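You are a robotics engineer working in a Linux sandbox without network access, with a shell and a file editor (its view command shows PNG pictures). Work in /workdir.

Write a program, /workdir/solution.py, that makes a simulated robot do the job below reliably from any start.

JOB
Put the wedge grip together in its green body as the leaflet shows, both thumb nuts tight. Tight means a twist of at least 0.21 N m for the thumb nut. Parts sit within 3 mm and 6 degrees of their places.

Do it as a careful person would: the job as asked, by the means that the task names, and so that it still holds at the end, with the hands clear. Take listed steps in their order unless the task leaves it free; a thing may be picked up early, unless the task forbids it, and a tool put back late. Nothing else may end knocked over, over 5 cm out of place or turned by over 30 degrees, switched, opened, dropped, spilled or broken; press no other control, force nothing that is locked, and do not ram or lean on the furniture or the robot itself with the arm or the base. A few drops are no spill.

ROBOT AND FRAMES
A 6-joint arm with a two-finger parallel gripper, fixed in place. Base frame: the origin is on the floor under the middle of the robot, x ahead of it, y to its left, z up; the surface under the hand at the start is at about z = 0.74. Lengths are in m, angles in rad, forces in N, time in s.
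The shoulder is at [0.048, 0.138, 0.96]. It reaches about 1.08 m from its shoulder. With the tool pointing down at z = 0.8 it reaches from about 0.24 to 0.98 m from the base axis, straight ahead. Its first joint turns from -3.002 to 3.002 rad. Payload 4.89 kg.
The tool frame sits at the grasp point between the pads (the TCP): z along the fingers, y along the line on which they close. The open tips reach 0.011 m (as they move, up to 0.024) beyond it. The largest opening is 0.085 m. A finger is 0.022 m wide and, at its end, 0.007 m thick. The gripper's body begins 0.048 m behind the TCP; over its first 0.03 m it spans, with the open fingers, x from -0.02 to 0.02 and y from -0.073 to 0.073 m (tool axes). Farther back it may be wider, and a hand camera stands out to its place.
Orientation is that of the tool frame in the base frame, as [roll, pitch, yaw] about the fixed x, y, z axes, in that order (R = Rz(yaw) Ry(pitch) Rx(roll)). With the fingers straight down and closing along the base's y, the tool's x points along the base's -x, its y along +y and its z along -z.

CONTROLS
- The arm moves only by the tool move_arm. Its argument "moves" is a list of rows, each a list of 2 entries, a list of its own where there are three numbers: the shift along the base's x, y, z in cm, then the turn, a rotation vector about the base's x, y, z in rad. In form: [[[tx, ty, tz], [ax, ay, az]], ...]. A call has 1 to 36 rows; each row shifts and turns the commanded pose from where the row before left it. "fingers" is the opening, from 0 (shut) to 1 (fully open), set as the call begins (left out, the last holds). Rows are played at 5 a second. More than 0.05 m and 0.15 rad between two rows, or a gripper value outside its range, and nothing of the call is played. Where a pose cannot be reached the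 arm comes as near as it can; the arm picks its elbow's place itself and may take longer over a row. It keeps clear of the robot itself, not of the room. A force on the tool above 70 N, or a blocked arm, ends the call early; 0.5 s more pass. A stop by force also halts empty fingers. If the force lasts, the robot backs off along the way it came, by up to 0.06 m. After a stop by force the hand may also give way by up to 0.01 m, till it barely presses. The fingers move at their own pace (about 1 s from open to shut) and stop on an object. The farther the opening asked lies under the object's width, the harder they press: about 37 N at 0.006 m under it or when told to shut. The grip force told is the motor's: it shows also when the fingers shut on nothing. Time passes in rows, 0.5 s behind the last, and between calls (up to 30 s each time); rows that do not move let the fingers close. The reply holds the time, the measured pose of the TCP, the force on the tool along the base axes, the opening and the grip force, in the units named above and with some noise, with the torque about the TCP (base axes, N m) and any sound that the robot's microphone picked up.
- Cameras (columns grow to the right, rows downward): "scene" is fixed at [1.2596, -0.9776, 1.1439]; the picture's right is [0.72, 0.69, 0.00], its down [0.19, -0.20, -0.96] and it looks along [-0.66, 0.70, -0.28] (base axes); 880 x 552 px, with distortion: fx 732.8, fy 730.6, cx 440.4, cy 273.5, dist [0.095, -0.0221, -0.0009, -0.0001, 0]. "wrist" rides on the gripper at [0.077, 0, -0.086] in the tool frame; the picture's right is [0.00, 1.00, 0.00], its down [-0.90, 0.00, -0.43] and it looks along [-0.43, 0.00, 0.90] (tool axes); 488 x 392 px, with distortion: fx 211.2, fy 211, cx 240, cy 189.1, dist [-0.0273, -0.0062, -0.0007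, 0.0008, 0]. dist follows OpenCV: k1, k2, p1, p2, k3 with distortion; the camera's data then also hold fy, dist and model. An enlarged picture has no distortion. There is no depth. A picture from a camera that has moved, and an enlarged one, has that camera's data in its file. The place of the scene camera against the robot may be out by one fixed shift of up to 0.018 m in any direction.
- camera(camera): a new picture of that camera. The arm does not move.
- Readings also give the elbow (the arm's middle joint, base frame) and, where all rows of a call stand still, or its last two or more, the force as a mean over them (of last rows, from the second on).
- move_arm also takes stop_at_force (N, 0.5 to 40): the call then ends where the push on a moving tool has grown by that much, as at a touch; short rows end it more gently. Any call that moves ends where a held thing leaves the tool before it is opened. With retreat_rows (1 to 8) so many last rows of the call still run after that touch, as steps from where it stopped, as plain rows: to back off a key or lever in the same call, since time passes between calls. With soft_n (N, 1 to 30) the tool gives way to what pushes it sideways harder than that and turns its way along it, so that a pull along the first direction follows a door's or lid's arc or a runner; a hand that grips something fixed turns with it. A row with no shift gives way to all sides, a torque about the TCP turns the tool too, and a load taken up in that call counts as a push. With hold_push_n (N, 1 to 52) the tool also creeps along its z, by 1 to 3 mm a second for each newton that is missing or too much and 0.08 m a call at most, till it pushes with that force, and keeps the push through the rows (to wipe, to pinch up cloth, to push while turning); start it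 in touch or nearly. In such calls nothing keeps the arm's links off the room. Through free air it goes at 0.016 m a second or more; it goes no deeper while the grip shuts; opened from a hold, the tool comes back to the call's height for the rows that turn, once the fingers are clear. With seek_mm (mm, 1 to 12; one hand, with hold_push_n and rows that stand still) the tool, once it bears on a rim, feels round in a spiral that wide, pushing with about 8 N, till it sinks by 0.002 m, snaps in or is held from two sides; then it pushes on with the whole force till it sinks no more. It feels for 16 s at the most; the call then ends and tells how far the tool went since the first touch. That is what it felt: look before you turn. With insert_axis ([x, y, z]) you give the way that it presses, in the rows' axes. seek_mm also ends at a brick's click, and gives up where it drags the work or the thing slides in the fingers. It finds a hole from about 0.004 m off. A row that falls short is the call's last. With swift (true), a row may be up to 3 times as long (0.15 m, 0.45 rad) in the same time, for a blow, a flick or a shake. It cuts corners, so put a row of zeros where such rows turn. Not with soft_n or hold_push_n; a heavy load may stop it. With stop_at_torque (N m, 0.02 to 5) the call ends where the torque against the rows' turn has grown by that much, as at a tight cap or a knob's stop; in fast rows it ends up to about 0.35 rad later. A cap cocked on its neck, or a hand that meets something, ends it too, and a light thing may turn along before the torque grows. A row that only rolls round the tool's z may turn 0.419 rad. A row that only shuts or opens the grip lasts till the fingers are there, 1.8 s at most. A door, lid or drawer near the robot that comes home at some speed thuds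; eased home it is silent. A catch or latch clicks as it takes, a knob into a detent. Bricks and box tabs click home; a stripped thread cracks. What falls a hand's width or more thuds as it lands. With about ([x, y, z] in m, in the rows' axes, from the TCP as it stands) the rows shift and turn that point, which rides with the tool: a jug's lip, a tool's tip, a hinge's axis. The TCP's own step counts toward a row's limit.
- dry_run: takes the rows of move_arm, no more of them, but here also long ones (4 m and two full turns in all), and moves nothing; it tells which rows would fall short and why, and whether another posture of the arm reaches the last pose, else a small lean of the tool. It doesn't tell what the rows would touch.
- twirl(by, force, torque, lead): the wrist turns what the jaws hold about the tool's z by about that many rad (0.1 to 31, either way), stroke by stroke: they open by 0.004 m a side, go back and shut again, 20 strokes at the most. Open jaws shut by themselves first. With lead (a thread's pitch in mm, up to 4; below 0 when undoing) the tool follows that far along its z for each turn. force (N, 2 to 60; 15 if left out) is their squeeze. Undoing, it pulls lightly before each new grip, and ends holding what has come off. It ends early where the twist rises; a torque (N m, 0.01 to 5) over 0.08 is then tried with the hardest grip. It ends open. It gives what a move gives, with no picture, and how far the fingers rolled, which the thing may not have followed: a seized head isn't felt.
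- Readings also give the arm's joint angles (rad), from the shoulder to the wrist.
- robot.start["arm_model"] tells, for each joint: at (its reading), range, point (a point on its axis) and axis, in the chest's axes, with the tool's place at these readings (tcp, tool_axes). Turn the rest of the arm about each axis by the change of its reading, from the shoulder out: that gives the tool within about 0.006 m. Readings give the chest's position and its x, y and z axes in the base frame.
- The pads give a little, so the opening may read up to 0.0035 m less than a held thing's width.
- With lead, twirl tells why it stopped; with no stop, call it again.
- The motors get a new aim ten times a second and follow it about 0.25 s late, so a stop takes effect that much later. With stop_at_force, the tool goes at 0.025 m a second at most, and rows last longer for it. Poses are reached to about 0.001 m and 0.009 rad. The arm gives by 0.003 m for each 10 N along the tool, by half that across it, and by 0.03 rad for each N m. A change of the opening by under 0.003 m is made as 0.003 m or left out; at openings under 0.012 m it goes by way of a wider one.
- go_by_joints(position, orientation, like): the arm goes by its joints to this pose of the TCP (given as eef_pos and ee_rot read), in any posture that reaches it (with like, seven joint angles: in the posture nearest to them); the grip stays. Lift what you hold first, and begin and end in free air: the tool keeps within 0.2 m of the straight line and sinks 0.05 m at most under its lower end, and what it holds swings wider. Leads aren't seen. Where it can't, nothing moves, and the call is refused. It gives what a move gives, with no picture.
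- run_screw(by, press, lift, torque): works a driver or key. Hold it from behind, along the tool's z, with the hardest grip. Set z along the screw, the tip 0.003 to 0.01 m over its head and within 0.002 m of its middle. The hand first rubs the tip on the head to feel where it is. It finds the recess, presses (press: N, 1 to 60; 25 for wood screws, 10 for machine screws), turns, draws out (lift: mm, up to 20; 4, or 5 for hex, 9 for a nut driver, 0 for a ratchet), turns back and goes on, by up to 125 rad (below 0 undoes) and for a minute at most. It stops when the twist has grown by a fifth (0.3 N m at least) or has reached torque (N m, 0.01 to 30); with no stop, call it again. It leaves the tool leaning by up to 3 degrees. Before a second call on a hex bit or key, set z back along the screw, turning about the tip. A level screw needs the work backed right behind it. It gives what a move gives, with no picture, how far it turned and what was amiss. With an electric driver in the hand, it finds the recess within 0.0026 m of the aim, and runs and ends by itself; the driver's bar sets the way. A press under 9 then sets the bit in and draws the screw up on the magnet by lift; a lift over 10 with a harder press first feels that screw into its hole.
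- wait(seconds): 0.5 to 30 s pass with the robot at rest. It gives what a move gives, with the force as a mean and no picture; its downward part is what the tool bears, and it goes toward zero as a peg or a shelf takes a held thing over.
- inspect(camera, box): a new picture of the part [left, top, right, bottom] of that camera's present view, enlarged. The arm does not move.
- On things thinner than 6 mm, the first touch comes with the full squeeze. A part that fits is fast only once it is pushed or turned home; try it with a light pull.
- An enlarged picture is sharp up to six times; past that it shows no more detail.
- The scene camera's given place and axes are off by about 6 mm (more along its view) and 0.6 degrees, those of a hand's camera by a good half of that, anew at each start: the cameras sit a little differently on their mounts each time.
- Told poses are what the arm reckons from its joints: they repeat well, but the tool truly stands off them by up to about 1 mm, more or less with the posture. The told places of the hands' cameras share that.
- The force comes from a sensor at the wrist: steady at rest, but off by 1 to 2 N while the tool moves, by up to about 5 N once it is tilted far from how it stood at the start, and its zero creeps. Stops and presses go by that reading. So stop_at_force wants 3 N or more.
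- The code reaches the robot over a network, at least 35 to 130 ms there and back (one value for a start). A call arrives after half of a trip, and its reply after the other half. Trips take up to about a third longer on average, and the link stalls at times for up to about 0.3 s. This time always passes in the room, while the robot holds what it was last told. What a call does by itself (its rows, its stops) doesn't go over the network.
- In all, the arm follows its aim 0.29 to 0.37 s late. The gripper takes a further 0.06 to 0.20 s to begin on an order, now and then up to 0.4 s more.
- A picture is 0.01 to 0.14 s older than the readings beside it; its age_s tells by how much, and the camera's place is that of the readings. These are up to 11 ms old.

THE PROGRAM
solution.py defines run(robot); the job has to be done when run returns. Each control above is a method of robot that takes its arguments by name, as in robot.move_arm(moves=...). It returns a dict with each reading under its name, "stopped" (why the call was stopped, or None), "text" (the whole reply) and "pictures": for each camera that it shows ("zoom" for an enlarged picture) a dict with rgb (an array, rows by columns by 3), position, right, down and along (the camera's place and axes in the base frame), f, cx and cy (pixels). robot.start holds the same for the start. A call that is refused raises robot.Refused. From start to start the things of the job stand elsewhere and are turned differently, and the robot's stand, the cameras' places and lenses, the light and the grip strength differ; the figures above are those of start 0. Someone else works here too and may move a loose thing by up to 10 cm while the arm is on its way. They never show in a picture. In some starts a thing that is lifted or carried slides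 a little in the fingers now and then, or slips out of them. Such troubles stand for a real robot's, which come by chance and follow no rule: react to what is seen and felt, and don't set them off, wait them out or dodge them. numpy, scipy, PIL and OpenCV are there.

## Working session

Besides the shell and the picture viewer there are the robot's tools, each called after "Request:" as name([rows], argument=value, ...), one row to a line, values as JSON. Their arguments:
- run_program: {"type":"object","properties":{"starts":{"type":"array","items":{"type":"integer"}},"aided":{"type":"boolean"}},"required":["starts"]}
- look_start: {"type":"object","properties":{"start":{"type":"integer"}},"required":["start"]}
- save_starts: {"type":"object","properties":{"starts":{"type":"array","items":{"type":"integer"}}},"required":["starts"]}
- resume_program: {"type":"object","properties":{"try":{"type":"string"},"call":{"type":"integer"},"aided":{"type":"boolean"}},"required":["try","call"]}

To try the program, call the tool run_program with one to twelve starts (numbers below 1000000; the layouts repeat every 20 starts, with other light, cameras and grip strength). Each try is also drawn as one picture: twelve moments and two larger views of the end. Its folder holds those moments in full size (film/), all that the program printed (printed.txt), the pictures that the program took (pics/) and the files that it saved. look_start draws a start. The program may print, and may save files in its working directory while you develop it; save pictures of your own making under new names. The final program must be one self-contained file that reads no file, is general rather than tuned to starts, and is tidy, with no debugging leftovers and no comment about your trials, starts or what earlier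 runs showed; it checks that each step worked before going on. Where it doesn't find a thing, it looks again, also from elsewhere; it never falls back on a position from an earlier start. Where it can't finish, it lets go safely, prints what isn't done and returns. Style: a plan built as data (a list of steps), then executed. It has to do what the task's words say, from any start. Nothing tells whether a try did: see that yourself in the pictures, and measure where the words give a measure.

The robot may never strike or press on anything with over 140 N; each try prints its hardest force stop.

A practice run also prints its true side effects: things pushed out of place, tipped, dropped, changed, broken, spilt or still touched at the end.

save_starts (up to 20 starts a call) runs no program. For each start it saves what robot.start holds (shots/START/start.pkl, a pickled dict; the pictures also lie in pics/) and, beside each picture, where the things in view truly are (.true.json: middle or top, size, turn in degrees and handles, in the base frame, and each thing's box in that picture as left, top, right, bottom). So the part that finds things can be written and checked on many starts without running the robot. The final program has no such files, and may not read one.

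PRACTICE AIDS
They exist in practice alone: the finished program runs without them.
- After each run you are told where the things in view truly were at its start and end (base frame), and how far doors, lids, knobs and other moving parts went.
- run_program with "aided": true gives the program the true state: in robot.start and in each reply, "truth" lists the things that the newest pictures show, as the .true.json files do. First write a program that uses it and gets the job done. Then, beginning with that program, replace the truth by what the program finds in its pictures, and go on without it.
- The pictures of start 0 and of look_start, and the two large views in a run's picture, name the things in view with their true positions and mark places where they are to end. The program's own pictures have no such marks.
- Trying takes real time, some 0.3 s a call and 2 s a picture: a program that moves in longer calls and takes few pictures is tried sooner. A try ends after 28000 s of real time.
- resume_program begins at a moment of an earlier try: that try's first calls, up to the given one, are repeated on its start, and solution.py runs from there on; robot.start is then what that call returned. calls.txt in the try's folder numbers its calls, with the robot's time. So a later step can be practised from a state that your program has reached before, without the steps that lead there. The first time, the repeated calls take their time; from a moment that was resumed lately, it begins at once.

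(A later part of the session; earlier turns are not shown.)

```bash
cd /workdir && cat src/10_geom.py src/20_models.py src/25_kinds.py
```

```text
import collections
import functools
import itertools

import cv2
import numpy as np
from scipy.ndimage import gaussian_filter, minimum_filter
from scipy.spatial import ConvexHull
from scipy.spatial.transform import Rotation

MM = 0.001
EX, EY, EZ = np.eye(3)


# ---------------------------------------------------------------- poses

def rot(vector):
    return Rotation.from_rotvec(vector).as_matrix()


def rotvec(R):
    return Rotation.from_matrix(R).as_rotvec()


def pose(p=(0, 0, 0), R=None):
    T = np.eye(4)
    T[:3, 3] = p
    if R is not None:
        T[:3, :3] = R
    return T


def inv(T):
    return pose(-T[:3, :3].T @ T[:3, 3], T[:3, :3].T)


def apply(T, points):
    return np.asarray(points) @ T[:3, :3].T + T[:3, 3]


def shifted(T, shift):
    return pose(T[:3, 3] + shift, T[:3, :3])


def turned(T, vector, about):
    R = rot(vector)
    return pose(about + R @ (T[:3, 3] - about), R @ T[:3, :3])


def unit(v):
    return v / np.maximum(np.linalg.norm(v, axis=-1, keepdims=True), 1e-12)


def cross(a, b):
    return np.array([a[1] * b[2] - a[2] * b[1], a[2] * b[0] - a[0] * b[2], a[0] * b[1] - a[1] * b[0]])


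def angle_between(A, B):
    return float(np.arccos(np.clip((np.trace(A[:3, :3].T @ B[:3, :3]) - 1) / 2, -1, 1)))


def distance(A, B):
    return float(np.linalg.norm(A[:3, 3] - B[:3, 3]))


def alike(A, B, shift, turn):
    return distance(A, B) < shift and angle_between(A, B) < turn


# ---------------------------------------------------------------- solids

class Hull:
    """A convex solid: its corners, and its faces as normals and offsets."""

    def __init__(self, corners, planes=None):
        self.corners = np.asarray(corners, float)
        if planes is None:
            planes = ConvexHull(self.corners).equations
            planes = planes[np.unique(planes.round(6), axis=0, return_index=True)[1]]
        self.planes = planes
        self.middle = (self.corners.min(0) + self.corners.max(0)) / 2
        self.radius = np.linalg.norm(self.corners - self.middle, axis=1).max()
        self.is_box = len(planes) == 6 and abs(np.abs(planes[:, :3] @ planes[:, :3].T).sum() - 12) < 1e-3

    def at(self, T):
        normals = self.planes[:, :3] @ T[:3, :3].T
        return Hull(apply(T, self.corners), np.c_[normals, self.planes[:, 3] - normals @ T[:3, 3]])

    def gap(self, points):
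        """How far the points are outside (exact for a box, else a lower bound); negative inside."""
        beyond = points @ self.planes[:, :3].T + self.planes[:, 3]
        most = beyond.max(-1)
        if self.is_box:
            return np.where(most > 0, np.linalg.norm(np.maximum(beyond, 0), axis=-1), most)
        return most

    def in_way(self, middle, radius, eye):
        """Whether the solid might stand between a ball and the eye."""
        way = eye - middle
        off = self.middle - middle
        share = min(max(off @ way / (way @ way), 0), 1)
        off = off - way * share
        if off @ off > (1.1 * self.radius + 1.1 * radius * (1 - share)) ** 2:
            return False
        normals, offsets = self.planes[:, :3], self.planes[:, 3]
        return not np.any((normals @ middle + offsets > radius) & (normals @ eye + offsets > 0))

    def hides(self, points, eye):
        """Whether the solid stands between each point and the eye."""
        start = points @ self.planes[:, :3].T + self.planes[:, 3]
        slope = self.planes[:, :3] @ eye + self.planes[:, 3] - start
        cross = -start / np.where(np.abs(slope) < 1e-12, 1e-12, slope)
        enter = np.where(slope < -1e-12, cross, 0).max(1)
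        leave = np.where(slope >= -1e-12, cross, 1).min(1)
        return np.maximum(enter, 0) < np.minimum(leave, 1)

    def edges(self):
        """Each edge as its two ends and the normals of the two faces that meet in it."""
        touch = np.abs(self.corners @ self.planes[:, :3].T + self.planes[:, 3]) < 1e-6
        shared = touch.T.astype(int) @ touch
        for i, j in zip(*np.nonzero(np.triu(shared, 1) == 2)):
            a, b = self.corners[touch[:, i] & touch[:, j]]
            yield a, b, self.planes[i, :3], self.planes[j, :3]


def rectangle(x0, x1, y0, y1):
    return np.array([(x0, y0), (x1, y0), (x1, y1), (x0, y1)], float)


def circle(x, y, r, n=32):
    a = (np.arange(n) + 0.5) * 2 * np.pi / n
    return np.c_[x + r * np.cos(a), y + r * np.sin(a)]


def outward(outline):
    """The outward normal of each side of an outline."""
    side = np.roll(outline, -1, 0) - outline
    area = np.sum(outline[:, 0] * side[:, 1] - outline[:, 1] * side[:, 0])
    return unit(np.c_[side[:, 1], -side[:, 0]]) * np.sign(area)


def prism(outline, z0, z1, top=0.0, foot=0.0):
    """An upright convex prism, in mm, with a chamfer round its top and its foot."""
    outline = np.asarray(outline, float)
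    n = outward(outline)
    before = np.roll(n, 1, 0)
    mitre = (n + before) / (1 + np.sum(n * before, 1, keepdims=True))
    rings = {(z0, foot), (z0 + foot, 0), (z1 - top, 0), (z1, top)}
    return Hull(np.vstack([np.c_[outline - c * mitre, np.full(len(outline), z)] for z, c in sorted(rings)]) * MM)


def box(x0, x1, y0, y1, z0, z1, top=0.0, foot=0.0):
    return prism(rectangle(x0, x1, y0, y1), z0, z1, top, foot)


def outline_edges(outline, z0, z1, hole=False):
    """The edges of an upright prism of any outline, or the rims of a hole; in mm."""
    outline = np.asarray(outline, float)
    n = np.c_[outward(outline), np.zeros(len(outline))] * (-1 if hole else 1)
    for i, (a, b) in enumerate(zip(outline, np.roll(outline, -1, 0))):
        for z, face in ((z0, -EZ), (z1, EZ)):
            yield np.r_[a, z] * MM, np.r_[b, z] * MM, face, face if hole else n[i]
        if not hole:
            yield np.r_[a, z0] * MM, np.r_[a, z1] * MM, n[i - 1], n[i]


class Shape:
    """A rigid thing: convex pieces, and points along the edges that a camera may see."""

    def __init__(self, hulls, edges=None, holes=(), step=1.2 * MM):
        self.hulls, self.step = hulls, step
        self.corners = np.vstack([h.corners for h in hulls])
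        self.middle = (self.corners.min(0) + self.corners.max(0)) / 2
        self.radius = np.linalg.norm(self.corners - self.middle, axis=1).max()
        edges = [e for h in hulls for e in h.edges()] if edges is None else list(edges)
        rows = []
        for a, b, n1, n2 in edges + list(holes):
            count = max(1, int(np.linalg.norm(b - a) / step))
            for share in (np.arange(count) + 0.5) / count:
                rows.append(np.r_[a + share * (b - a), unit(b - a), n1, n2])
        rows = np.random.default_rng(0).permutation(rows)
        lifted = rows[:, :3] + 0.1 * MM * unit(rows[:, 6:9] + rows[:, 9:12])
        open_air = np.min([h.gap(lifted) for h in hulls], 0) > 0.01 * MM
        rows, self.lifted = rows[open_air], lifted[open_air]
        self.points, self.tangents, self.n1, self.n2 = (rows[:, i:i + 3] for i in (0, 3, 6, 9))
        bend = np.sum(self.n1 * self.n2, 1)
        self.smooth = (bend > 0.8) & (bend < 0.99999)
        cells = np.floor(np.vstack([self.corners, self.points]) / (3.5 * step))
        self.frame = np.vstack([self.corners, self.points])[np.unique(cells, axis=0, return_index=True)[1]]

    def at(self, T):
        return [h.at(T) for h in self.hulls]

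    def visible(self, T, eye, screens=(), most=None):
        """The edge points that an eye sees, and which of them lie on the outline."""
        local = apply(inv(T), eye)
        ray = unit(local - self.points)
        a, b = np.sum(ray * self.n1, 1), np.sum(ray * self.n2, 1)
        rim = a * b < 0
        index = np.nonzero((np.maximum(a, b) > 0.0) & (rim | ~self.smooth))[0][:most]
        for hull in self.hulls:
            index = index[~hull.hides(self.lifted[index], local)]
        middle = apply(T, self.middle)
        for hull in screens:
            if hull.in_way(middle, self.radius, eye):
                index = index[~hull.hides(apply(T, self.lifted[index]), eye)]
        return index, rim[index]


# ---------------------------------------------------------------- the things of the job, in mm
# The body's frame: on the table under its middle, x along it, y toward its back wall, z up.

FLOOR, SLIDE, WALL, BOSS, STUD = 16, 20, 40, 51, 69
AXIS_Y, PIN_X, STUD_X = -10.55, 32, 78
BOARD, SOCKETS = 8, [(-60, 90), (0, 90)]


def body_shape():
    hulls = [box(-100, 100, -55.5, 55.5, 2, FLOOR, 1, 1),
             box(-100, 100, 41.5, 55.5, FLOOR, WALL, 2),
             box(-15.6, 15.6, -55.5, 19.1, FLOOR, SLIDE, 1.2)]
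    for side in np.array([(1, 1), (-1, 1)]):
        hulls += [prism(side * [(34.9, -55.5), (100, -55.5), (100, 41.5), (59.8, 41.5)], FLOOR, WALL, 2),
                  prism(side * rectangle(64, 96, AXIS_Y - 20, AXIS_Y + 20), WALL, BOSS, 1),
                  prism(side * circle(STUD_X, AXIS_Y, 4, 16), BOSS, STUD, 1)]
    return Shape(hulls)


def carrier_shape():
    rim = [(-15.9, -30), (6.4, -30), (21.5, 30), (-15.9, 30), (-15.9, 8.2), (-9.5, 11.9), (-9.5, -11.9), (-15.9, -8.2)]
    pieces = [[(-9.5, -30), rim[1], rim[2], (-9.5, 30)],
              [rim[3], rim[4], rim[5], (-9.5, 30)],
              [rim[6], rim[7], rim[0], (-9.5, -30)]]
    return Shape([prism(piece, -17, 17) for piece in pieces], outline_edges(rim, -17, 17),
                 outline_edges(circle(0, 0, 5.4), -17, 17, hole=True), step=0.8 * MM)


def jaw_shape():
    tongue = [(-2, -6.3), (6.4, -11.45), (6.4, 11.45), (-2, 6.3)]
    return Shape([box(-9.2, 0, -20, 20, -19.5, 19.5, 1, 1), prism(tongue, -19.5, 19.5, 1.2, 1.2)], step=0.8 * MM)


def plate_shape():
    holes = [edge for x, r in ((0, 6), (STUD_X - PIN_X, 4.65))
             for edge in outline_edges(circle(x, 0, r), -2.5, 2.5, hole=True)]
    return Shape([box(-8, 62, -22, 22, -2.5, 2.5)], holes=holes, step=0.8 * MM)


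def nut_shape():
    return Shape([prism(circle(0, 0, 15, 12), -1.5, 10.5), prism(circle(0, 0, 9, 12), -10.5, -1.5)],
                 holes=outline_edges(circle(0, 0, 4.3), -10.5, 10.5, hole=True), step=0.6 * MM)


def leaflet_shape():
    sheet = box(-210, 210, 0, 3, 0, 299).at(pose((0, -0.0963, 0.0053), rot(-np.radians(30) * EX)))
    return Shape([sheet, box(-210, 210, -96, 96, 0, 4)], sheet.edges(), step=3 * MM)


def pin_board_shape():
    rails = [box(x - 4, x + 4, -109, 20, BOARD, BOARD + 10) for x in (-71, -29)]
    sockets = [prism(circle(x, y, 13, 16), BOARD, BOARD + 20) for x, y in SOCKETS]
    return Shape([box(-95, 95, -120, 120, 0, BOARD)] + rails + sockets, step=2 * MM)


BODY, LEAFLET, PIN_BOARD = body_shape(), leaflet_shape(), pin_board_shape()
JAW_BOARD = Shape([box(-95, 95, -125, 125, 0, BOARD)], step=1.5 * MM)
TUB = Shape([box(-105, 105, -145, 145, 0, 80)], step=3 * MM)
RACK = box(-75, -25, -109, 20, 0, BOARD + 10)
WASHING = Shape([prism(rectangle(-105, 105, -145, 145), 80, 155, 40)], step=4 * MM)

OPEN = 0.0853


def tip(width):
    """How far the finger tips reach beyond the TCP at this opening."""
    return np.sqrt(0.0575 ** 2 - (0.037 - (OPEN - width) / 2) ** 2) - 0.0332


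Grasp = collections.namedtuple("Grasp", "pose width cost")


def grasps(point, ahead, across, width, cost=0.0):
    """The two grasps, in a part's frame, with the middle of the finger tips at a point; in mm."""
    return [Grasp(pose(np.array(point) * MM - tip(width * MM) * ahead, np.c_[cross(y, ahead), y, ahead]), width * MM, cost)
            for y in (across, -across)]


class Kind:
    """A kind of loose part.

    turns, flip: so many turns about z, and a half turn about this axis, leave it the same;
    ups: the directions that may point up while it rests, of which the first few are usual;
    tint: its colour, by brightness and by red and blue against green, all beside the table's;
    holds: the grasps with which it can be seated;
    pinches: other ways to take it, as the line of closing and the box between two faces, in mm;
    twist: how far it may turn about the tool's axis as the fingers shut;
    rides: how far over its seat it rests before it is screwed down.
    """

    def __init__(self, name, count, shape, turns, flip, ups, usual, tint, holds, pinches, twist=0.03, rides=0.0):
        self.name, self.count, self.shape, self.ups, self.usual = name, count, shape, ups, usual
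        self.tint, self.holds, self.pinches, self.twist, self.rides = tint, holds, pinches, twist, rides
        self.spins = max(turns // 2, 1)
        self.same = [rot(2 * np.pi * k / turns * EZ) for k in range(turns)]
        if flip is not None:
            self.same += [R @ rot(np.pi * flip) for R in self.same]

    def resting(self, R, spot):
        """The pose, turned by R, with the middle over a spot and the lowest corner at its height."""
        middle = R @ self.shape.middle
        return pose(spot - [middle[0], middle[1], (self.shape.corners @ R[2]).min()], R)

    def levelled(self, R):
        """The nearest turn to R with which the part rests on a face."""
        up = max((R @ S @ up for S in self.same for up in self.ups), key=lambda up: up[2])
        return Rotation.align_vectors([EZ], [up])[0].as_matrix() @ R

    def lies(self, up):
        """The turns about the vertical that look different with this side up."""
        R = Rotation.align_vectors([EZ], [up])[0].as_matrix()
        span = 2 * np.pi / sum(np.allclose(S @ up, up) for S in self.same)
        return [rot(yaw * EZ) @ R for yaw in np.linspace(0, span, int(span * self.shape.radius / 0.009) + 1, endpoint=False)]

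    def likest(self, T, other):
        """Of the poses that look the same as T, the one nearest to the other."""
        return min((T @ pose(R=S) for S in self.same), key=lambda same: angle_between(same, other))

    def regrasps(self, T, seat):
        """For a part at T: how many regrasps it takes till it stands as in its seat, the sides up that
        are one regrasp nearer to that, and the side that is up now."""
        ups = np.unique(np.round([S @ up for S in self.same for up in self.ups], 6), axis=0)
        level = np.abs(ups @ np.transpose([S @ across for S in self.same for across, _ in self.pinches])) < 0.26
        linked = (level @ level.T) & (ups @ ups.T > -0.3)
        counts = np.where(np.max([ups @ S @ seat[2, :3] for S in self.same], 0) > 0.99, 0, 9)
        for _ in range(3):
            counts = np.minimum(counts, np.where(linked, counts + 1, 9).min(1))
        now = np.argmax(ups @ T[2, :3])
        return counts[now], ups[counts == counts[now] - 1], ups[now]

    def pinch_grasps(self):
        """Grasps from all round each pinch, the dearer the less the pads cover and the more off its middle."""
        found = []
        for across, bounds in self.pinches:
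            bounds = np.reshape(bounds, (3, 2))
            middle, width = bounds.mean(1), np.ptp(bounds, axis=1) @ across
            face = np.array(list(itertools.product(*([m] if a else np.arange(b[0] + 0.5, b[1])
                                                     for m, a, b in zip(middle, across, bounds)))))
            for angle, depth, aside in itertools.product(np.arange(24) * np.pi / 12, range(-14, 15, 2), (0, -5, 5, -10, 10)):
                ahead = rot(angle * across) @ np.roll(across, 1)
                side = cross(across, ahead)
                point = middle + depth * ahead + aside * side
                behind = (point - face) @ ahead
                under = face[(behind > 0) & (behind < 36) & (np.abs((face - point) @ side) < 11)]
                if len(under) >= 45 and behind.max() < 45:
                    found += grasps(point, ahead, across, width, 80 / len(under) + np.linalg.norm(under.mean(0) - middle) / 30)
        return found

    @functools.lru_cache(None)
    def skew_grasps(self, up):
        """Grasps from all round with this side up, also by edges, wherever the pads would bear against each other."""
        R = Rotation.align_vectors([EZ], [up])[0].as_matrix()
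        low, high = self.shape.corners.min(0), self.shape.corners.max(0)
        cells = np.stack(np.meshgrid(*(np.arange(a + 0.1 * MM, b, 1.5 * MM) for a, b in zip(low, high))), -1).reshape(-1, 3)
        depth = np.min([h.gap(cells) for h in self.shape.hulls], 0)
        centre = cells[depth < 0].mean(0)
        skin = (np.vstack([cells[(depth < 0) & (depth > -1.5 * MM)], self.shape.points]) - centre) / MM
        found = []
        for heading, tilt in itertools.product(np.radians(np.arange(0, 360, 7.5)), np.radians((0, 15, 27, 35, 41, 47))):
            axes = R.T @ rot(heading * EZ) @ rot((np.pi - tilt) * EY)
            side, across, ahead = (skin @ axes).T
            for aside, reach in itertools.product((0, -4, 4, -8, 8), ahead.min() + np.arange(7, 32, 2)):
                inside = np.minimum(11 - np.abs(side - aside), reach - ahead)
                sure, most = inside > 1.2, inside > -1.2
                if sure.sum() < 30 or np.ptp(across[most]) - np.ptp(across[sure]) > 1.2:
                    continue
                ends = across[sure].min(), across[sure].max()
                a, b = (np.c_[side, ahead][sure & (np.abs(across - end) < 0.6)] for end in ends)
                skew = np.linalg.norm(np.max([a.min(0) - b.max(0), b.min(0) - a.max(0), (0, 0)], 0)) / np.ptp(ends)
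                bearing = min(np.ptp(pad, axis=0).sum() for pad in (a, b))
                lever = abs((a.mean(0) + b.mean(0)) / 2 @ (-np.cos(tilt), np.sin(tilt)))
                if skew < 0.25 and bearing > 3 and np.ptp(ends) < 75:
                    found += grasps(centre / MM + axes @ (aside, np.mean(ends), reach), axes[:, 2], axes[:, 1], np.ptp(ends),
                                    0.4 + 2 * skew + (3 + lever) / (bearing + 3))
        return found


def carrier_holds():
    """Across the wedge with one pad flat on it, clear of the groove's mouth; from either face."""
    normal = unit(np.array([60, -15.1, 0]))
    edge = np.array([-15.9, 11.5, 0])
    width = (np.array([6.4, -30, 0]) - edge) @ normal
    middle = edge + width / 2 * normal - 11 * cross(EZ, normal)
    return [g for up in (EZ, -EZ) for g in grasps(middle + 8.5 * up, -up, normal, width)]


def grey_tint(light, red, blue):
    return (np.abs(red - 0.04) < 0.14) & (np.abs(blue) < 0.17) & (light > 0.55)


PUSHER = Kind("pusher block", 1, Shape([box(-53, 53, -10.5, 10.5, -17, 17, 1, 1)], step=MM), 2, EX, [EZ, EY, EX], 2,
              lambda light, red, blue: (red > 0.3) & (blue > -0.7),
              [g for x in (0, -12, 12) for g in grasps((x, 0, 8.5), -EZ, EY, 21, abs(x) / 20)],
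              [(EY, (-20, 20, -10.5, 10.5, -17, 17)), (EZ, (-20, 20, -10.5, 10.5, -17, 17))])
CARRIER = Kind("jaw carrier", 2, carrier_shape(), 1, None, [EZ, -EZ, EX, unit(np.array([-60, 15.1, 0])), -EY, EY], 2,
               grey_tint, carrier_holds(),
               [(EY, (-15.9, 6.4, -30, 30, -17, 17)), (EZ, (-9.5, 12, -15, 25, -17, 17))], twist=0.2)
JAW = Kind("toothed jaw", 2, jaw_shape(), 1, EX, [EZ, EX, -EX, EY], 3,
           lambda light, red, blue: (np.abs(red - 0.04) < 0.2) & (np.abs(blue - 0.04) < 0.2) & (light < 0.7),
           [g for x in (-4.6, -0.6, -8.6) for g in grasps((x, 0, 11.8), -EZ, EY, 40, abs(x + 4.6) / 20)]
           + grasps((-1.4, 0, 11.8), -EZ, EX, 15.6, 0.3),
           [(EY, (-9.2, 0, -20, 20, -19.5, 19.5)), (EZ, (-9.2, 6.4, -12, 12, -19.5, 19.5)),
            (EX, (-9.2, 6.4, -11, 11, -19.5, 19.5))])
PIN = Kind("guide pin", 2, Shape([prism(circle(0, 0, 5, 24), -25, 25, 1.15, 1.15)], step=0.6 * MM), 24, EX, [EZ, EX], 1,
           grey_tint, grasps((4, 0, 11), -EZ, EY, 10), [(EY, (-4, 4, -5, 5, -25, 25))])
PLATE = Kind("keeper plate", 2, plate_shape(), 1, EX, [EZ], 1,
             lambda light, red, blue: (red < -0.1) & (blue > 0.12),
             [g for x in (27, 17, 37) for g in grasps((x, 0, -1.7), -EZ, EY, 44, abs(x - 27) / 20)],
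             [(EY, (-8, 62, -22, 22, -2.5, 2.5)), (EX, (-8, 62, -22, 22, -2.5, 2.5)), (EZ, (-8, 62, -22, 22, -2.5, 2.5))])
NUT = Kind("thumb nut", 2, nut_shape(), 12, None, [EZ, -EZ, EX], 1,
           lambda light, red, blue: (blue < -0.6) | (light > 1.7) & (red < 0.1),
           grasps((0, 0, -1.5), -EZ, EY, 29),
           [(EY, (-6, 6, -14.5, 14.5, -1.5, 10.5)), (EZ, (-7, 7, -7, 7, -10.5, 10.5))], twist=0.1, rides=0.009)
KINDS = [PLATE, NUT, PIN, PUSHER, JAW, CARRIER]
```

```bash
cd /workdir && cat src/30_vision.py src/40_arm.py src/45_eyes.py
```

```text
# ---------------------------------------------------------------- pictures

BINS, REACHES = 8, (1, 2, 3, 4, 6, 8, 11, 16, 24)


def has_tint(colours, tint, grey):
    r, g, b = np.moveaxis((colours + np.float32(3)) / np.float32(grey), -1, 0)
    return tint(g, np.log(r / g), np.log(b / g))


class View:
    """One picture without distortion, its camera's place, and the hand that stands in it."""

    def __init__(self, picture, mount, hand=()):
        self.rgb, self.f = picture["rgb"], float(picture["f"])
        self.centre = np.array([picture["cx"], picture["cy"]], float)
        self.whole = "dist" in picture
        if self.whole:
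            straight = np.array([[self.f, 0, picture["cx"]], [0, self.f, picture["cy"]], [0, 0, 1]])
            lens = straight.copy()
            lens[1, 1] = picture["fy"]
            maps = cv2.initUndistortRectifyMap(lens, np.array(picture["dist"], float), None, straight,
                                               self.rgb.shape[1::-1], cv2.CV_32FC1)
            self.rgb = cv2.remap(self.rgb, *maps, cv2.INTER_CUBIC, borderMode=cv2.BORDER_REPLICATE)
        u, _, vt = np.linalg.svd(np.c_[picture["right"], picture["down"], picture["along"]])
        self.told = pose(picture["position"], u @ vt)
        self.mount, self.hand = mount, list(hand)
        self.size = np.array(self.rgb.shape[1::-1])
        self.tone = cv2.GaussianBlur(16 * np.sqrt(self.rgb.astype(np.float32) + 8), (0, 0), 0.7)
        self.responses = {}

    @property
    def T(self):
        return self.told @ self.mount

    @property
    def eye(self):
        return self.T[:3, 3]

    def local(self, points):
        return apply(inv(self.T), points)

    def project(self, points):
        q = self.local(points)
        return q[..., :2] / np.maximum(q[..., 2:], 0.01) * self.f + self.centre

    def on_level(self, pixels, z):
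        """Where the rays through these pixels meet the height z."""
        q = (np.asarray(pixels, float) - self.centre) / self.f
        ray = np.concatenate([q, np.ones_like(q[..., :1])], -1) @ self.T[:3, :3].T
        return self.eye + ray * (z - self.eye[2]) / np.minimum(ray[..., 2:], -0.02)

    def scale(self, point):
        """Pixels to the metre at that point."""
        return self.f / max(self.local(point)[2], 0.01)

    def inside(self, pixels, border=1):
        return np.all((pixels >= border) & (pixels < self.size - 1 - border), -1)

    def sees(self, points, screens=(), border=1):
        """Which points lie in the picture with nothing before them."""
        seen = self.inside(self.project(points), border)
        middle = points.mean(0)
        radius = np.linalg.norm(points - middle, axis=1).max()
        for hull in self.hand + list(screens):
            if hull.in_way(middle, radius, self.eye):
                seen[seen] = ~hull.hides(points[seen], self.eye)
        return seen

    def sample(self, image, points):
        pixels = np.clip(self.project(points).round(), 0, self.size - 1).astype(int)
        return image[..., pixels[:, 1], pixels[:, 0]]

    def tinted(self, tint, grey):
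        """Which pixels have that colour."""
        return has_tint(cv2.blur(self.rgb, (3, 3)), tint, grey).astype(np.float32)

    def share(self, tint, grey, points):
        """The share of these points that show that colour."""
        return has_tint(self.sample(np.moveaxis(cv2.blur(self.rgb, (3, 3)), 2, 0), points).T, tint, grey).mean()

    def edges(self):
        """For each direction, how strong an edge runs through each pixel, from 0 to 100."""
        tone = cv2.GaussianBlur(self.tone, (0, 0), 0.6)
        gx, gy = (cv2.Sobel(tone, cv2.CV_32F, *d, scale=1 / 8) for d in ((1, 0), (0, 1)))
        xx, xy, yy = (cv2.GaussianBlur(np.sum(a, 2), (0, 0), 0.8) for a in (gx * gx, gx * gy, gy * gy))
        sharp = np.hypot(xx - yy, 2 * xy)
        strength, direction = 100 * sharp / (sharp + 16), np.arctan2(2 * xy, xx - yy)
        return [np.uint8(strength * np.maximum(np.cos(direction - 2 * np.pi * b / BINS), 0) ** 2) for b in range(BINS)]

    def response(self, reach):
        """For each direction, by how much edges within so many pixels run that way rather than across it."""
        reach = min(REACHES, key=lambda r: abs(r - reach))
        if reach not in self.responses:
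            disc = cv2.getStructuringElement(cv2.MORPH_ELLIPSE, (2 * reach + 1,) * 2)
            maps = np.array([cv2.blur(cv2.dilate(edges, disc), (reach // 2 * 2 + 1,) * 2) for edges in self.edges], np.int8)
            self.responses = dict(list(self.responses.items())[-2:])
            self.responses[reach] = maps - np.roll(maps, BINS // 2, 0) // 2
        return self.responses[reach]

    def trace(self, shape, T, screens=(), most=None):
        """The visible edge points of a shape: in the room, in the picture, and their normals there."""
        index, rim = shape.visible(T, self.eye, screens, most)
        points = apply(T, shape.points[index])
        pixels = self.project(points)
        along = unit(self.project(points + 1e-4 * shape.tangents[index] @ T[:3, :3].T) - pixels)
        return points, pixels, np.c_[-along[:, 1], along[:, 0]], rim

    def nearest_edges(self, pixels, normals, spread):
        """Along each normal, the offset to the likeliest edge, and its strength."""
        steps = np.arange(-np.ceil(2 * spread + 2), np.ceil(2 * spread + 2) + 0.1, 0.5)
        along = np.c_[normals[:, 1], -normals[:, 0]]
        line = pixels[:, None] + steps[:, None] * normals[:, None]
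        profile = sum(cv2.remap(self.tone, (line + k * along[:, None]).astype(np.float32), None, cv2.INTER_CUBIC,
                                borderMode=cv2.BORDER_REPLICATE) for k in (-1.5, 0, 1.5)) / 3
        slope = np.linalg.norm(profile[:, 2:] - profile[:, :-2], axis=2)
        before, here, after, steps = slope[:, :-2], slope[:, 1:-1], slope[:, 2:], steps[2:-2]
        merit = (here >= after) * (here > before) * np.sqrt(np.maximum(here - 2, 0)) * np.exp(-0.5 * (steps / spread) ** 2)
        best = np.arange(len(pixels)), merit.argmax(1)
        bend = np.minimum(before[best] - 2 * here[best] + after[best], -1e-6)
        offset = steps[best[1]] + np.clip(0.25 * (before[best] - after[best]) / bend, -0.5, 0.5)
        return offset, np.clip((here[best] - 2) / 6, 0, 1) * (merit[best] > 0)


def sweep(shape, views, poses, shifts, slack, screens=()):
    """How well edges bear out each pose at each shift, give or take the slack: a table of scores."""
    scores, middle = [], apply(poses[0], shape.middle)
    before = [[h for h in view.hand + list(screens) if h.in_way(middle, 1.2 * shape.radius, view.eye)] for view in views]
    for T in poses:
        total, count = np.zeros(len(shifts)), np.zeros(len(shifts))
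        for view, hulls in zip(views, before):
            points, _, normals, _ = view.trace(shape, T, hulls, most=200)
            bins = np.round(np.arctan2(normals[:, 1], normals[:, 0]) * BINS / np.pi).astype(int) % BINS
            q = view.local(points).astype(np.float32) + (shifts @ view.T[:3, :3]).astype(np.float32)[:, None]
            zoom = view.f / np.maximum(q[..., 2], 0.01)
            u, v = ((q[..., k] * zoom + (view.centre[k] + 0.5)).astype(int) for k in (0, 1))
            seen = (u > 0) & (v > 0) & (u < view.size[0]) & (v < view.size[1])
            response = view.response(slack * view.scale(apply(T, shape.middle)))
            total += np.sum(response[bins, v * seen, u * seen] * seen, 1, int) / 100
            count += seen.sum(1)
        scores.append(total / (count + 25))
    return np.array(scores)


def grid(radius, step):
    line = np.arange(-int(radius / step), int(radius / step) + 1) * step
    points = np.array([(x, y, 0) for x in line for y in line])
    return points[np.linalg.norm(points, axis=1) <= radius]


def best_guesses(shape, views, poses, shifts, slack, count, screens=()):
    """The best scoring poses of a sweep that differ from each other."""
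    scores = sweep(shape, views, poses, shifts, slack, screens)
    guesses = []
    for i in np.argsort(-scores.max(1)):
        T = shifted(poses[i], shifts[scores[i].argmax()])
        if not any(alike(T, other, 4 * slack, 0.2) for other in guesses):
            guesses.append(T)
        if len(guesses) == count:
            break
    return guesses


def fit(shape, views, T, spreads, give, screens=(), axes=np.eye(3), mount=None):
    """Pulls a shape's edges onto those in the views.

    spreads: how far to look for an edge, round by round; give: how freely the pose may shift and
    turn along the axes. With a mount, the camera's mount is corrected along with the pose.
    """
    start, n = T, 6 if mount is None else 12
    frame = np.kron(np.eye(4), axes)
    stiffness = (frame / np.square(np.r_[give, [5 * MM] * 3, [0.01] * 3]) @ frame.T)[:n, :n]
    for spread in spreads:
        middle = apply(T, shape.middle)
        rows, misses, weights, widths = [], [], [], []
        for view in views:
            points, pixels, normals, _ = view.trace(shape, T, view.hand + list(screens), most=2500)
            keep = view.inside(pixels, 3)
            if keep.sum() < 5:
                continue
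            points, pixels, normals = points[keep], pixels[keep], normals[keep]
            width = max(spread * view.scale(middle), 1.0)
            offset, strength = view.nearest_edges(pixels, normals, width)
            q = view.local(points)
            pull = np.c_[normals, -np.sum(normals * q[:, :2], 1) / q[:, 2]] * view.f / q[:, 2:]
            push = pull @ view.T[:3, :3].T
            rows.append(np.c_[push, np.cross(points - middle, push), -pull, -np.cross(q, pull)])
            misses.append(offset)
            weights.append(strength)
            widths.append(np.full(len(offset), width))
        if not rows:
            break
        J, miss, weight, width = np.vstack(rows)[:, :n], *map(np.concatenate, (misses, weights, widths))
        strayed = np.r_[middle - apply(start, shape.middle), rotvec(T[:3, :3] @ start[:3, :3].T)]
        if mount is not None:
            strayed = np.r_[strayed, mount[:3, 3], rotvec(mount[:3, :3])]
        step = np.zeros(n)
        for softness in (1.5, 1.0, 0.7, 0.5, 0.4, 0.4):
            w = weight / (1 + ((miss - J @ step) / (softness * width)) ** 2) ** 2 / (4 * width ** 2)
            step = np.linalg.solve((J * w[:, None]).T @ J + stiffness, J.T @ (w * miss) - stiffness @ strayed)
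        T = shifted(turned(T, step[3:6], middle), step[:3])
        if mount is not None:
            mount[:] = mount @ pose(step[6:9], rot(step[9:]))
    return T


def support(shape, views, T, screens=(), slack=0.25 * MM):
    """The share of a shape's visible edges that the views bear out, its outline counting most."""
    hits, count = 0.0, 0.0
    for view in views:
        points, pixels, normals, rim = view.trace(shape, T, view.hand + list(screens), most=1500)
        keep = view.inside(pixels, 3)
        if keep.any():
            scale = view.scale(points.mean(0))
            width = max(slack * scale, 0.8)
            offset, strength = view.nearest_edges(pixels[keep], normals[keep], width)
            weight = np.where(rim[keep], 1.0, 0.4) * min(1.5 * shape.step * scale, 1)
            hits += np.sum(weight * np.minimum(2 * strength, 1) / (1 + (offset / width) ** 4))
            count += weight.sum()
    return hits / (count + 15)


def narrowing(start, end=0.25 * MM):
    """Search spreads that shrink from start to end."""
    return list(np.geomspace(start, end, 2 + int(2.2 * np.log(start / end)))) + [end]


def level(shift, turn, lift=1 * MM):
    """The give of a thing that stands flat."""
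    return [shift, shift, lift, 0.002, 0.002, turn]


def loose(shift, turn):
    return [shift] * 3 + [turn] * 3


# ---------------------------------------------------------------- the arm, the hand and the room round them

UPPER, FORE, WRIST, TOOL = 0.425, 0.392, 0.1, 0.242
SHOULDER_SIDE, ELBOW_SIDE, WRIST_SIDE = 0.138, 0.007, 0.134
HOUSING = Hull([(x, y, z) for x, z in circle(0, 0, 0.063, 16) for y in (0, 0.222)]
               + [(x, y, 0.13) for x, y in circle(0, SHOULDER_SIDE, 0.052, 16)])


class Trouble(Exception):
    """A step did not work."""


@functools.lru_cache(None)
def hand_boxes(half_mm):
    """The hand as boxes in the tool's frame (low and high corner), and all their corners."""
    h, t = half_mm, tip(2 * half_mm * MM) / MM
    finger = [(-11, 11, h, h + 7.5, t - 38, t), (-8, 8, h + 7.5, h + 14, t - 38, t - 3),
              (-14, 14, h + 7.5, h + 22, t - 46, t - 26), (-20, 20, h + 3, h + 34, t - 64, t - 38),
              (-20, 20, 20, max(h + 34, 62), -100, t - 64)]
    rest = [(-20, 20, -40, 40, -78, -48), (-44, 44, -44, 44, -145, -72), (-60, -28, -19, 19, -120, -69),
            (40, 100, -23, 23, -125, -77)]
    rows = finger + [(x0, x1, -y1, -y0, z0, z1) for x0, x1, y0, y1, z0, z1 in finger] + rest
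    boxes = np.array(rows, float).reshape(-1, 3, 2) * MM
    return boxes, np.array([corner for b in boxes for corner in itertools.product(*b)])


def hand_hulls(T, width):
    """The parts of the hand that stand in the pictures, a little larger than they are."""
    boxes, _ = hand_boxes(round(width / 2 / MM, 1))
    grown = boxes[:-1] + np.array([-0.6, 0.6]) * MM
    return [Hull(list(itertools.product(*b))).at(T) for b in grown]


class Thing:
    """A shape at a pose, and the berth to give it beyond its faces; a soft one may be brushed at need."""

    def __init__(self, shape, T, berth=0.0, soft=False):
        self.shape, self.berth, self.least = shape, berth, 2 * MM if soft else -np.inf
        self.put(T)

    def put(self, T):
        self.T, self.hulls = pose(T[:3, 3], rot(rotvec(T[:3, :3]))), self.shape.at(T)
        self.middle, self.frame = apply(T, self.shape.middle), apply(T, self.shape.frame)

    def gap(self, points, radii=0.0):
        return max(min((h.gap(points) - radii).min() for h in self.hulls) - self.berth, self.least)


class Arm:
    """Kinematics, clearance and motion."""

    def __init__(self, robot):
        self.robot, model = robot, robot.start["arm_model"]
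        self.foot = np.array(robot.start["chest position"]) + model["point"][0]
        self.ranges = np.delete(model["range"], 2, 0) + [0.06, -0.06]
        self.table = 0.74
        self.read(robot.start)
        self.aim = self.T

    def read(self, reply):
        self.T = pose(reply["eef_pos"], Rotation.from_euler("xyz", reply["ee_rot"]).as_matrix())
        self.width, self.force = reply["gripper_width"], np.array(reply["ft_force"])
        self.reply = reply

    def joints(self, T):
        """The joint angles for a pose with the elbow up; None where it is out of reach."""
        x, z = T[:3, 0], T[:3, 2]
        centre = T[:3, 3] - TOOL * z - self.foot
        if np.hypot(*centre[:2]) < 0.3:
            return None
        q1 = np.arctan2(centre[1], centre[0]) - np.arcsin(WRIST_SIDE / np.hypot(*centre[:2]))
        out, side = np.array([(np.cos(q1), np.sin(q1), 0), (-np.sin(q1), np.cos(q1), 0)])
        link = unit(cross(z, side))
        w = centre - WRIST * link
        bend = ((w @ out) ** 2 + w[2] ** 2 - UPPER ** 2 - FORE ** 2) / (2 * UPPER * FORE)
        if abs(bend) > 0.96 or abs(z @ side) > 0.92:
            return None
        q3 = np.arccos(bend)
        q2 = np.arctan2(w @ out, w[2]) - np.arctan2(FORE * np.sin(q3), UPPER + FORE * bend)
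        q = np.array([q1, q2, q3, q2 + q3 + np.arctan2(link[2], link @ out), np.arccos(z @ side),
                      np.arctan2(cross(x, link) @ z, -link @ x)])
        return q if np.all((q > self.ranges[:, 0]) & (q < self.ranges[:, 1])) else None

    def frame(self, q):
        """At these joint angles: the tool's pose, and balls that fill the links, with their radii."""
        out, side = np.array([(np.cos(q[0]), np.sin(q[0]), 0), (-np.sin(q[0]), np.cos(q[0]), 0)])
        upper, fore, link = (np.sin(a) * out + np.cos(a) * EZ for a in (q[1], q[1] + q[2], q[1] + q[2] - q[3] + np.pi / 2))
        z = np.cos(q[4]) * side + np.sin(q[4]) * cross(side, link)
        x = -np.cos(q[5]) * link - np.sin(q[5]) * cross(z, link)
        shoulder, elbow = self.foot + SHOULDER_SIDE * side, self.foot + ELBOW_SIDE * side + UPPER * upper
        first = elbow + FORE * fore
        second = first + (WRIST_SIDE - ELBOW_SIDE) * side
        centre = second + WRIST * link
        rods = [(shoulder, shoulder + UPPER * upper, 0.0505, 30), (shoulder + 0.41 * upper + 0.014 * side, elbow, 0.081, 7),
                (elbow, first, 0.042, 16), (first - 0.02 * side, second, 0.045, 7),
                (second - 0.02 * link, centre, 0.045, 6), (centre - 0.02 * z, centre + 0.1 * z, 0.045, 6)]
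        balls = np.vstack([a + np.outer(np.arange(n) / (n - 1), b - a) for a, b, _, n in rods])
        return pose(centre + TOOL * z, np.c_[x, cross(z, x), z]), balls, np.concatenate([[r] * n for _, _, r, n in rods])

    def hand_gap(self, T, width, things):
        """The least room between the hand and the table or these things."""
        boxes, corners = hand_boxes(round(width / 2 / MM, 1))
        corners = apply(T, corners)
        gap = corners[:, 2].min() - self.table
        for thing in things:
            if np.linalg.norm(thing.middle - T[:3, 3] + 0.06 * T[:3, 2]) < thing.shape.radius + 0.15:
                local = ((thing.frame - T[:3, 3]) @ T[:3, :3])[:, None]
                beyond = np.maximum(np.maximum(boxes[..., 0] - local, local - boxes[..., 1]), 0)
                apart = np.sqrt(np.sum(beyond * beyond, 2).min()) - thing.berth
                gap = min(gap, max(apart, thing.least), thing.gap(corners))
        return gap

    def arm_gap(self, T, things):
        """The least room between the links and the table or these things; negative if out of reach."""
        q = self.joints(T)
        if q is None:
            return -1.0
        _, balls, radii = self.frame(q)
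        lowest = (balls[:, 2] - radii).min()
        return min([lowest - self.table] + [t.gap(balls, radii) for t in things if t.frame[:, 2].max() > lowest - 0.05])

    def shoulder_gap(self, T, thing):
        """The room between a thing and the shoulder's housing, at this pose or as it swings round to it."""
        q = self.joints(T)
        if thing is None or q is None:
            return np.inf
        return min(HOUSING.gap((thing.frame - self.foot) @ rot((q[0] + before) * EZ) @ rot(lean * EY)).min()
                   for before, lean in ((0, q[1]), (0.2, 0), (0.4, 0)))

    def load_gap(self, load, things):
        """The least room between a carried thing and the table or these things."""
        near = [t for t in things if np.linalg.norm(t.middle - load.middle) < t.shape.radius + load.shape.radius + 0.04]
        return min([load.frame[:, 2].min() - self.table]
                   + [min(t.gap(load.frame), max(load.gap(t.frame) - t.berth, t.least)) for t in near])

    def line(self, A, B, step=0.02):
        """Poses from A straight to B."""
        count = max(1, int(np.ceil(max(distance(A, B) / step, angle_between(A, B) / 0.12))))
        way = rotvec(B[:3, :3] @ A[:3, :3].T)
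        return [pose(A[:3, 3] + s * (B[:3, 3] - A[:3, 3]), rot(s * way) @ A[:3, :3]) for s in np.arange(1, count + 1) / count]

    def arc(self, A, B, lift):
        """Poses from A to B by evenly turning joints, with the upper arm lifted by so much on the way."""
        qa, qb = self.joints(A), self.joints(B)

        def poses(count):
            return [self.frame(qa + s * (qb - qa) + np.sin(np.pi * s) * lift * np.array([0, -1, 0, -1, 0, 0]))[0]
                    for s in np.arange(count + 1) / count]

        if qa is None or qb is None:
            return self.line(A, B, 0.014)
        rough = poses(12)
        longest = max(max(distance(P, Q) / 0.014, angle_between(P, Q) / 0.045) for P, Q in zip(rough, rough[1:]))
        return poses(int(12 * longest) + 1)[1:]

    def follow(self, poses, rest=1, **options):
        """Plays these poses as rows; tells why it was stopped, if it was."""
        rows, before = [], self.aim
        for T in poses:
            rows.append([list((T[:3, 3] - before[:3, 3]) * 100), list(rotvec(T[:3, :3] @ before[:3, :3].T))])
            before = T
        rows += [[[0, 0, 0], [0, 0, 0]]] * rest
        for first in range(0, len(rows), 36):
            self.read(self.robot.move_arm(moves=rows[first:first + 36], **options))
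            if self.reply["stopped"]:
                break
        strayed = not alike(self.T, before, 6 * MM, 0.05)
        error = self.T[:3, 3] - before[:3, 3], rotvec(self.T[:3, :3] @ before[:3, :3].T)
        self.aim = self.T if self.reply["stopped"] or strayed else shifted(turned(before, 0.35 * error[1], before[:3, 3]),
                                                                           0.35 * error[0])
        return self.reply["stopped"] or ("fell short" if strayed else None)

    def fingers(self, width):
        if abs(width - self.width) > MM:
            rows = 3 + int(abs(width - self.width) / OPEN * 5)
            self.follow([], rest=rows, fingers=float(np.clip(width / OPEN, 0, 1)))

    def straight(self, T):
        return self.follow(self.line(self.aim, T))

    def route(self, goal, things, width, load=None, floor=0.0):
        """The lowest way to the goal that keeps clear of things, as the legs up, across and down; None if there is none.

        load: the shape that is carried, and its pose in the tool's frame; floor: the least height
        at which the tool goes across, unless the goal is near.
        """
        def room(T):
            gap = self.hand_gap(T, width, things)
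            return gap if load is None else min(gap, self.load_gap(Thing(load[0], T @ load[1]), things))

        def clear(T):
            return self.arm_gap(T, things) > links and \
                room(T) > min([0.012] + [gap - MM + 0.2 * distance(T, end) for end, gap in ends])

        def above(T, z, back):
            """Over T at that height, or back along the tool; drawn in toward the robot as far as the reach calls for."""
            way, inward = T[:3, 2] / min(T[2, 2], -0.5) if back else EZ, unit((self.foot - T[:3, 3]) * [1, 1, 0])
            spots = (shifted(T, max(z - T[2, 3], 0) * (way + slope * inward)) for slope in (0, 0.3, 0.7, 1.5))
            return next((S for S in spots if self.joints(S) is not None), T)

        start = self.aim
        ends = [(start, room(start)), (goal, room(goal))]
        links = min([0.012] + [self.arm_gap(end, things) - 2 * MM for end in (start, goal)])
        near = alike(start, goal, 0.05, 0.3)
        low = max(min(start[2, 3], goal[2, 3]), 0 if near else floor)
        rises, lifts = (0, 0.02, 0.04, 0.06, 0.09, 0.12, 0.16, 0.22, 0.3), (0, 0.1, 0.25, 0.45)
        for rise, lift, *back in sorted(itertools.product(rises, lifts, (0, 1), (0, 1)), key=np.array([1, 0.6, 0.1, 0.1]).dot):
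            first, last = above(start, low + rise, back[0]), above(goal, low + rise, back[1])
            legs = [self.line(start, first, 0.014), self.arc(first, last, lift), self.line(last, goal, 0.014)]
            if all(clear(T) for skip in (5, 1) for leg in legs for T in leg[::skip]):
                return legs
        return None

    def travel(self, legs, stride):
        """Goes along a route, by so many of its poses in each row."""
        return self.follow([T for leg in legs for T in leg[::-stride][::-1]])


# ---------------------------------------------------------------- the cameras

class Eyes:
    """Takes pictures, and keeps what is known of how each camera sits on its mount."""

    def __init__(self, robot, arm):
        self.robot, self.arm, self.lenses = robot, arm, robot.start["pictures"]
        self.mounts = {"wrist": np.eye(4), "scene": np.eye(4)}
        self.scene_true = False
        self.fixed = View(self.lenses["scene"], None).told
        self.holder = inv(arm.T) @ View(self.lenses["wrist"], None).told

    def place(self, camera, T):
        """Where a camera is while the tool is at T."""
        return (T @ self.holder if camera == "wrist" else self.fixed) @ self.mounts[camera]

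    def frame(self, camera, points):
        """The part of the camera's present view that holds these points; None if they are out of it."""
        lens = self.lenses[camera]
        q = apply(inv(self.place(camera, self.arm.T)), points)
        q = np.clip(q[:, :2] / np.maximum(q[:, 2:], 0.01), -1.5, 1.5)
        pixels = q * (1 + lens["dist"][0] * np.sum(q * q, 1, keepdims=True)) * lens["f"] + [lens["cx"], lens["cy"]]
        size = np.array(lens["rgb"].shape[1::-1])
        low, high = np.maximum(pixels.min(0) - 4, 0), np.minimum(pixels.max(0) + 4, size)
        if np.any(high <= low):
            return None
        half = size / 2 * np.clip(np.max((high - low) / size), 1 / 6, 1)
        middle = np.clip((low + high) / 2, half, size - half)
        return [int(round(v)) for v in np.r_[middle - half, middle + half]]

    def take(self, camera, points=None):
        """A picture, enlarged to these points if any are given."""
        part = None if points is None else self.frame(camera, points)
        if part is None:
            picture = self.robot.camera(camera=camera)["pictures"][camera]
        else:
            picture = self.robot.inspect(camera=camera, box=part)["pictures"]["zoom"]
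        return View(picture, self.mounts[camera], hand_hulls(self.arm.T, self.arm.width))

    def station(self, target, away, heading, slant, tilt=0.0):
        """The tool's pose that puts the hand's camera so far from the target.

        The camera stands toward the heading as seen from the tool, and its ray slants that much
        from the tool's axis; a tilt lifts the camera's side of the hand.
        """
        R = rot(heading * EZ) @ rot(np.pi * EX) @ rot(tilt * EY)
        ray = R @ [-np.sin(slant), 0, np.cos(slant)]
        return pose(target - away * ray - R @ self.holder[:3, 3], R)
```

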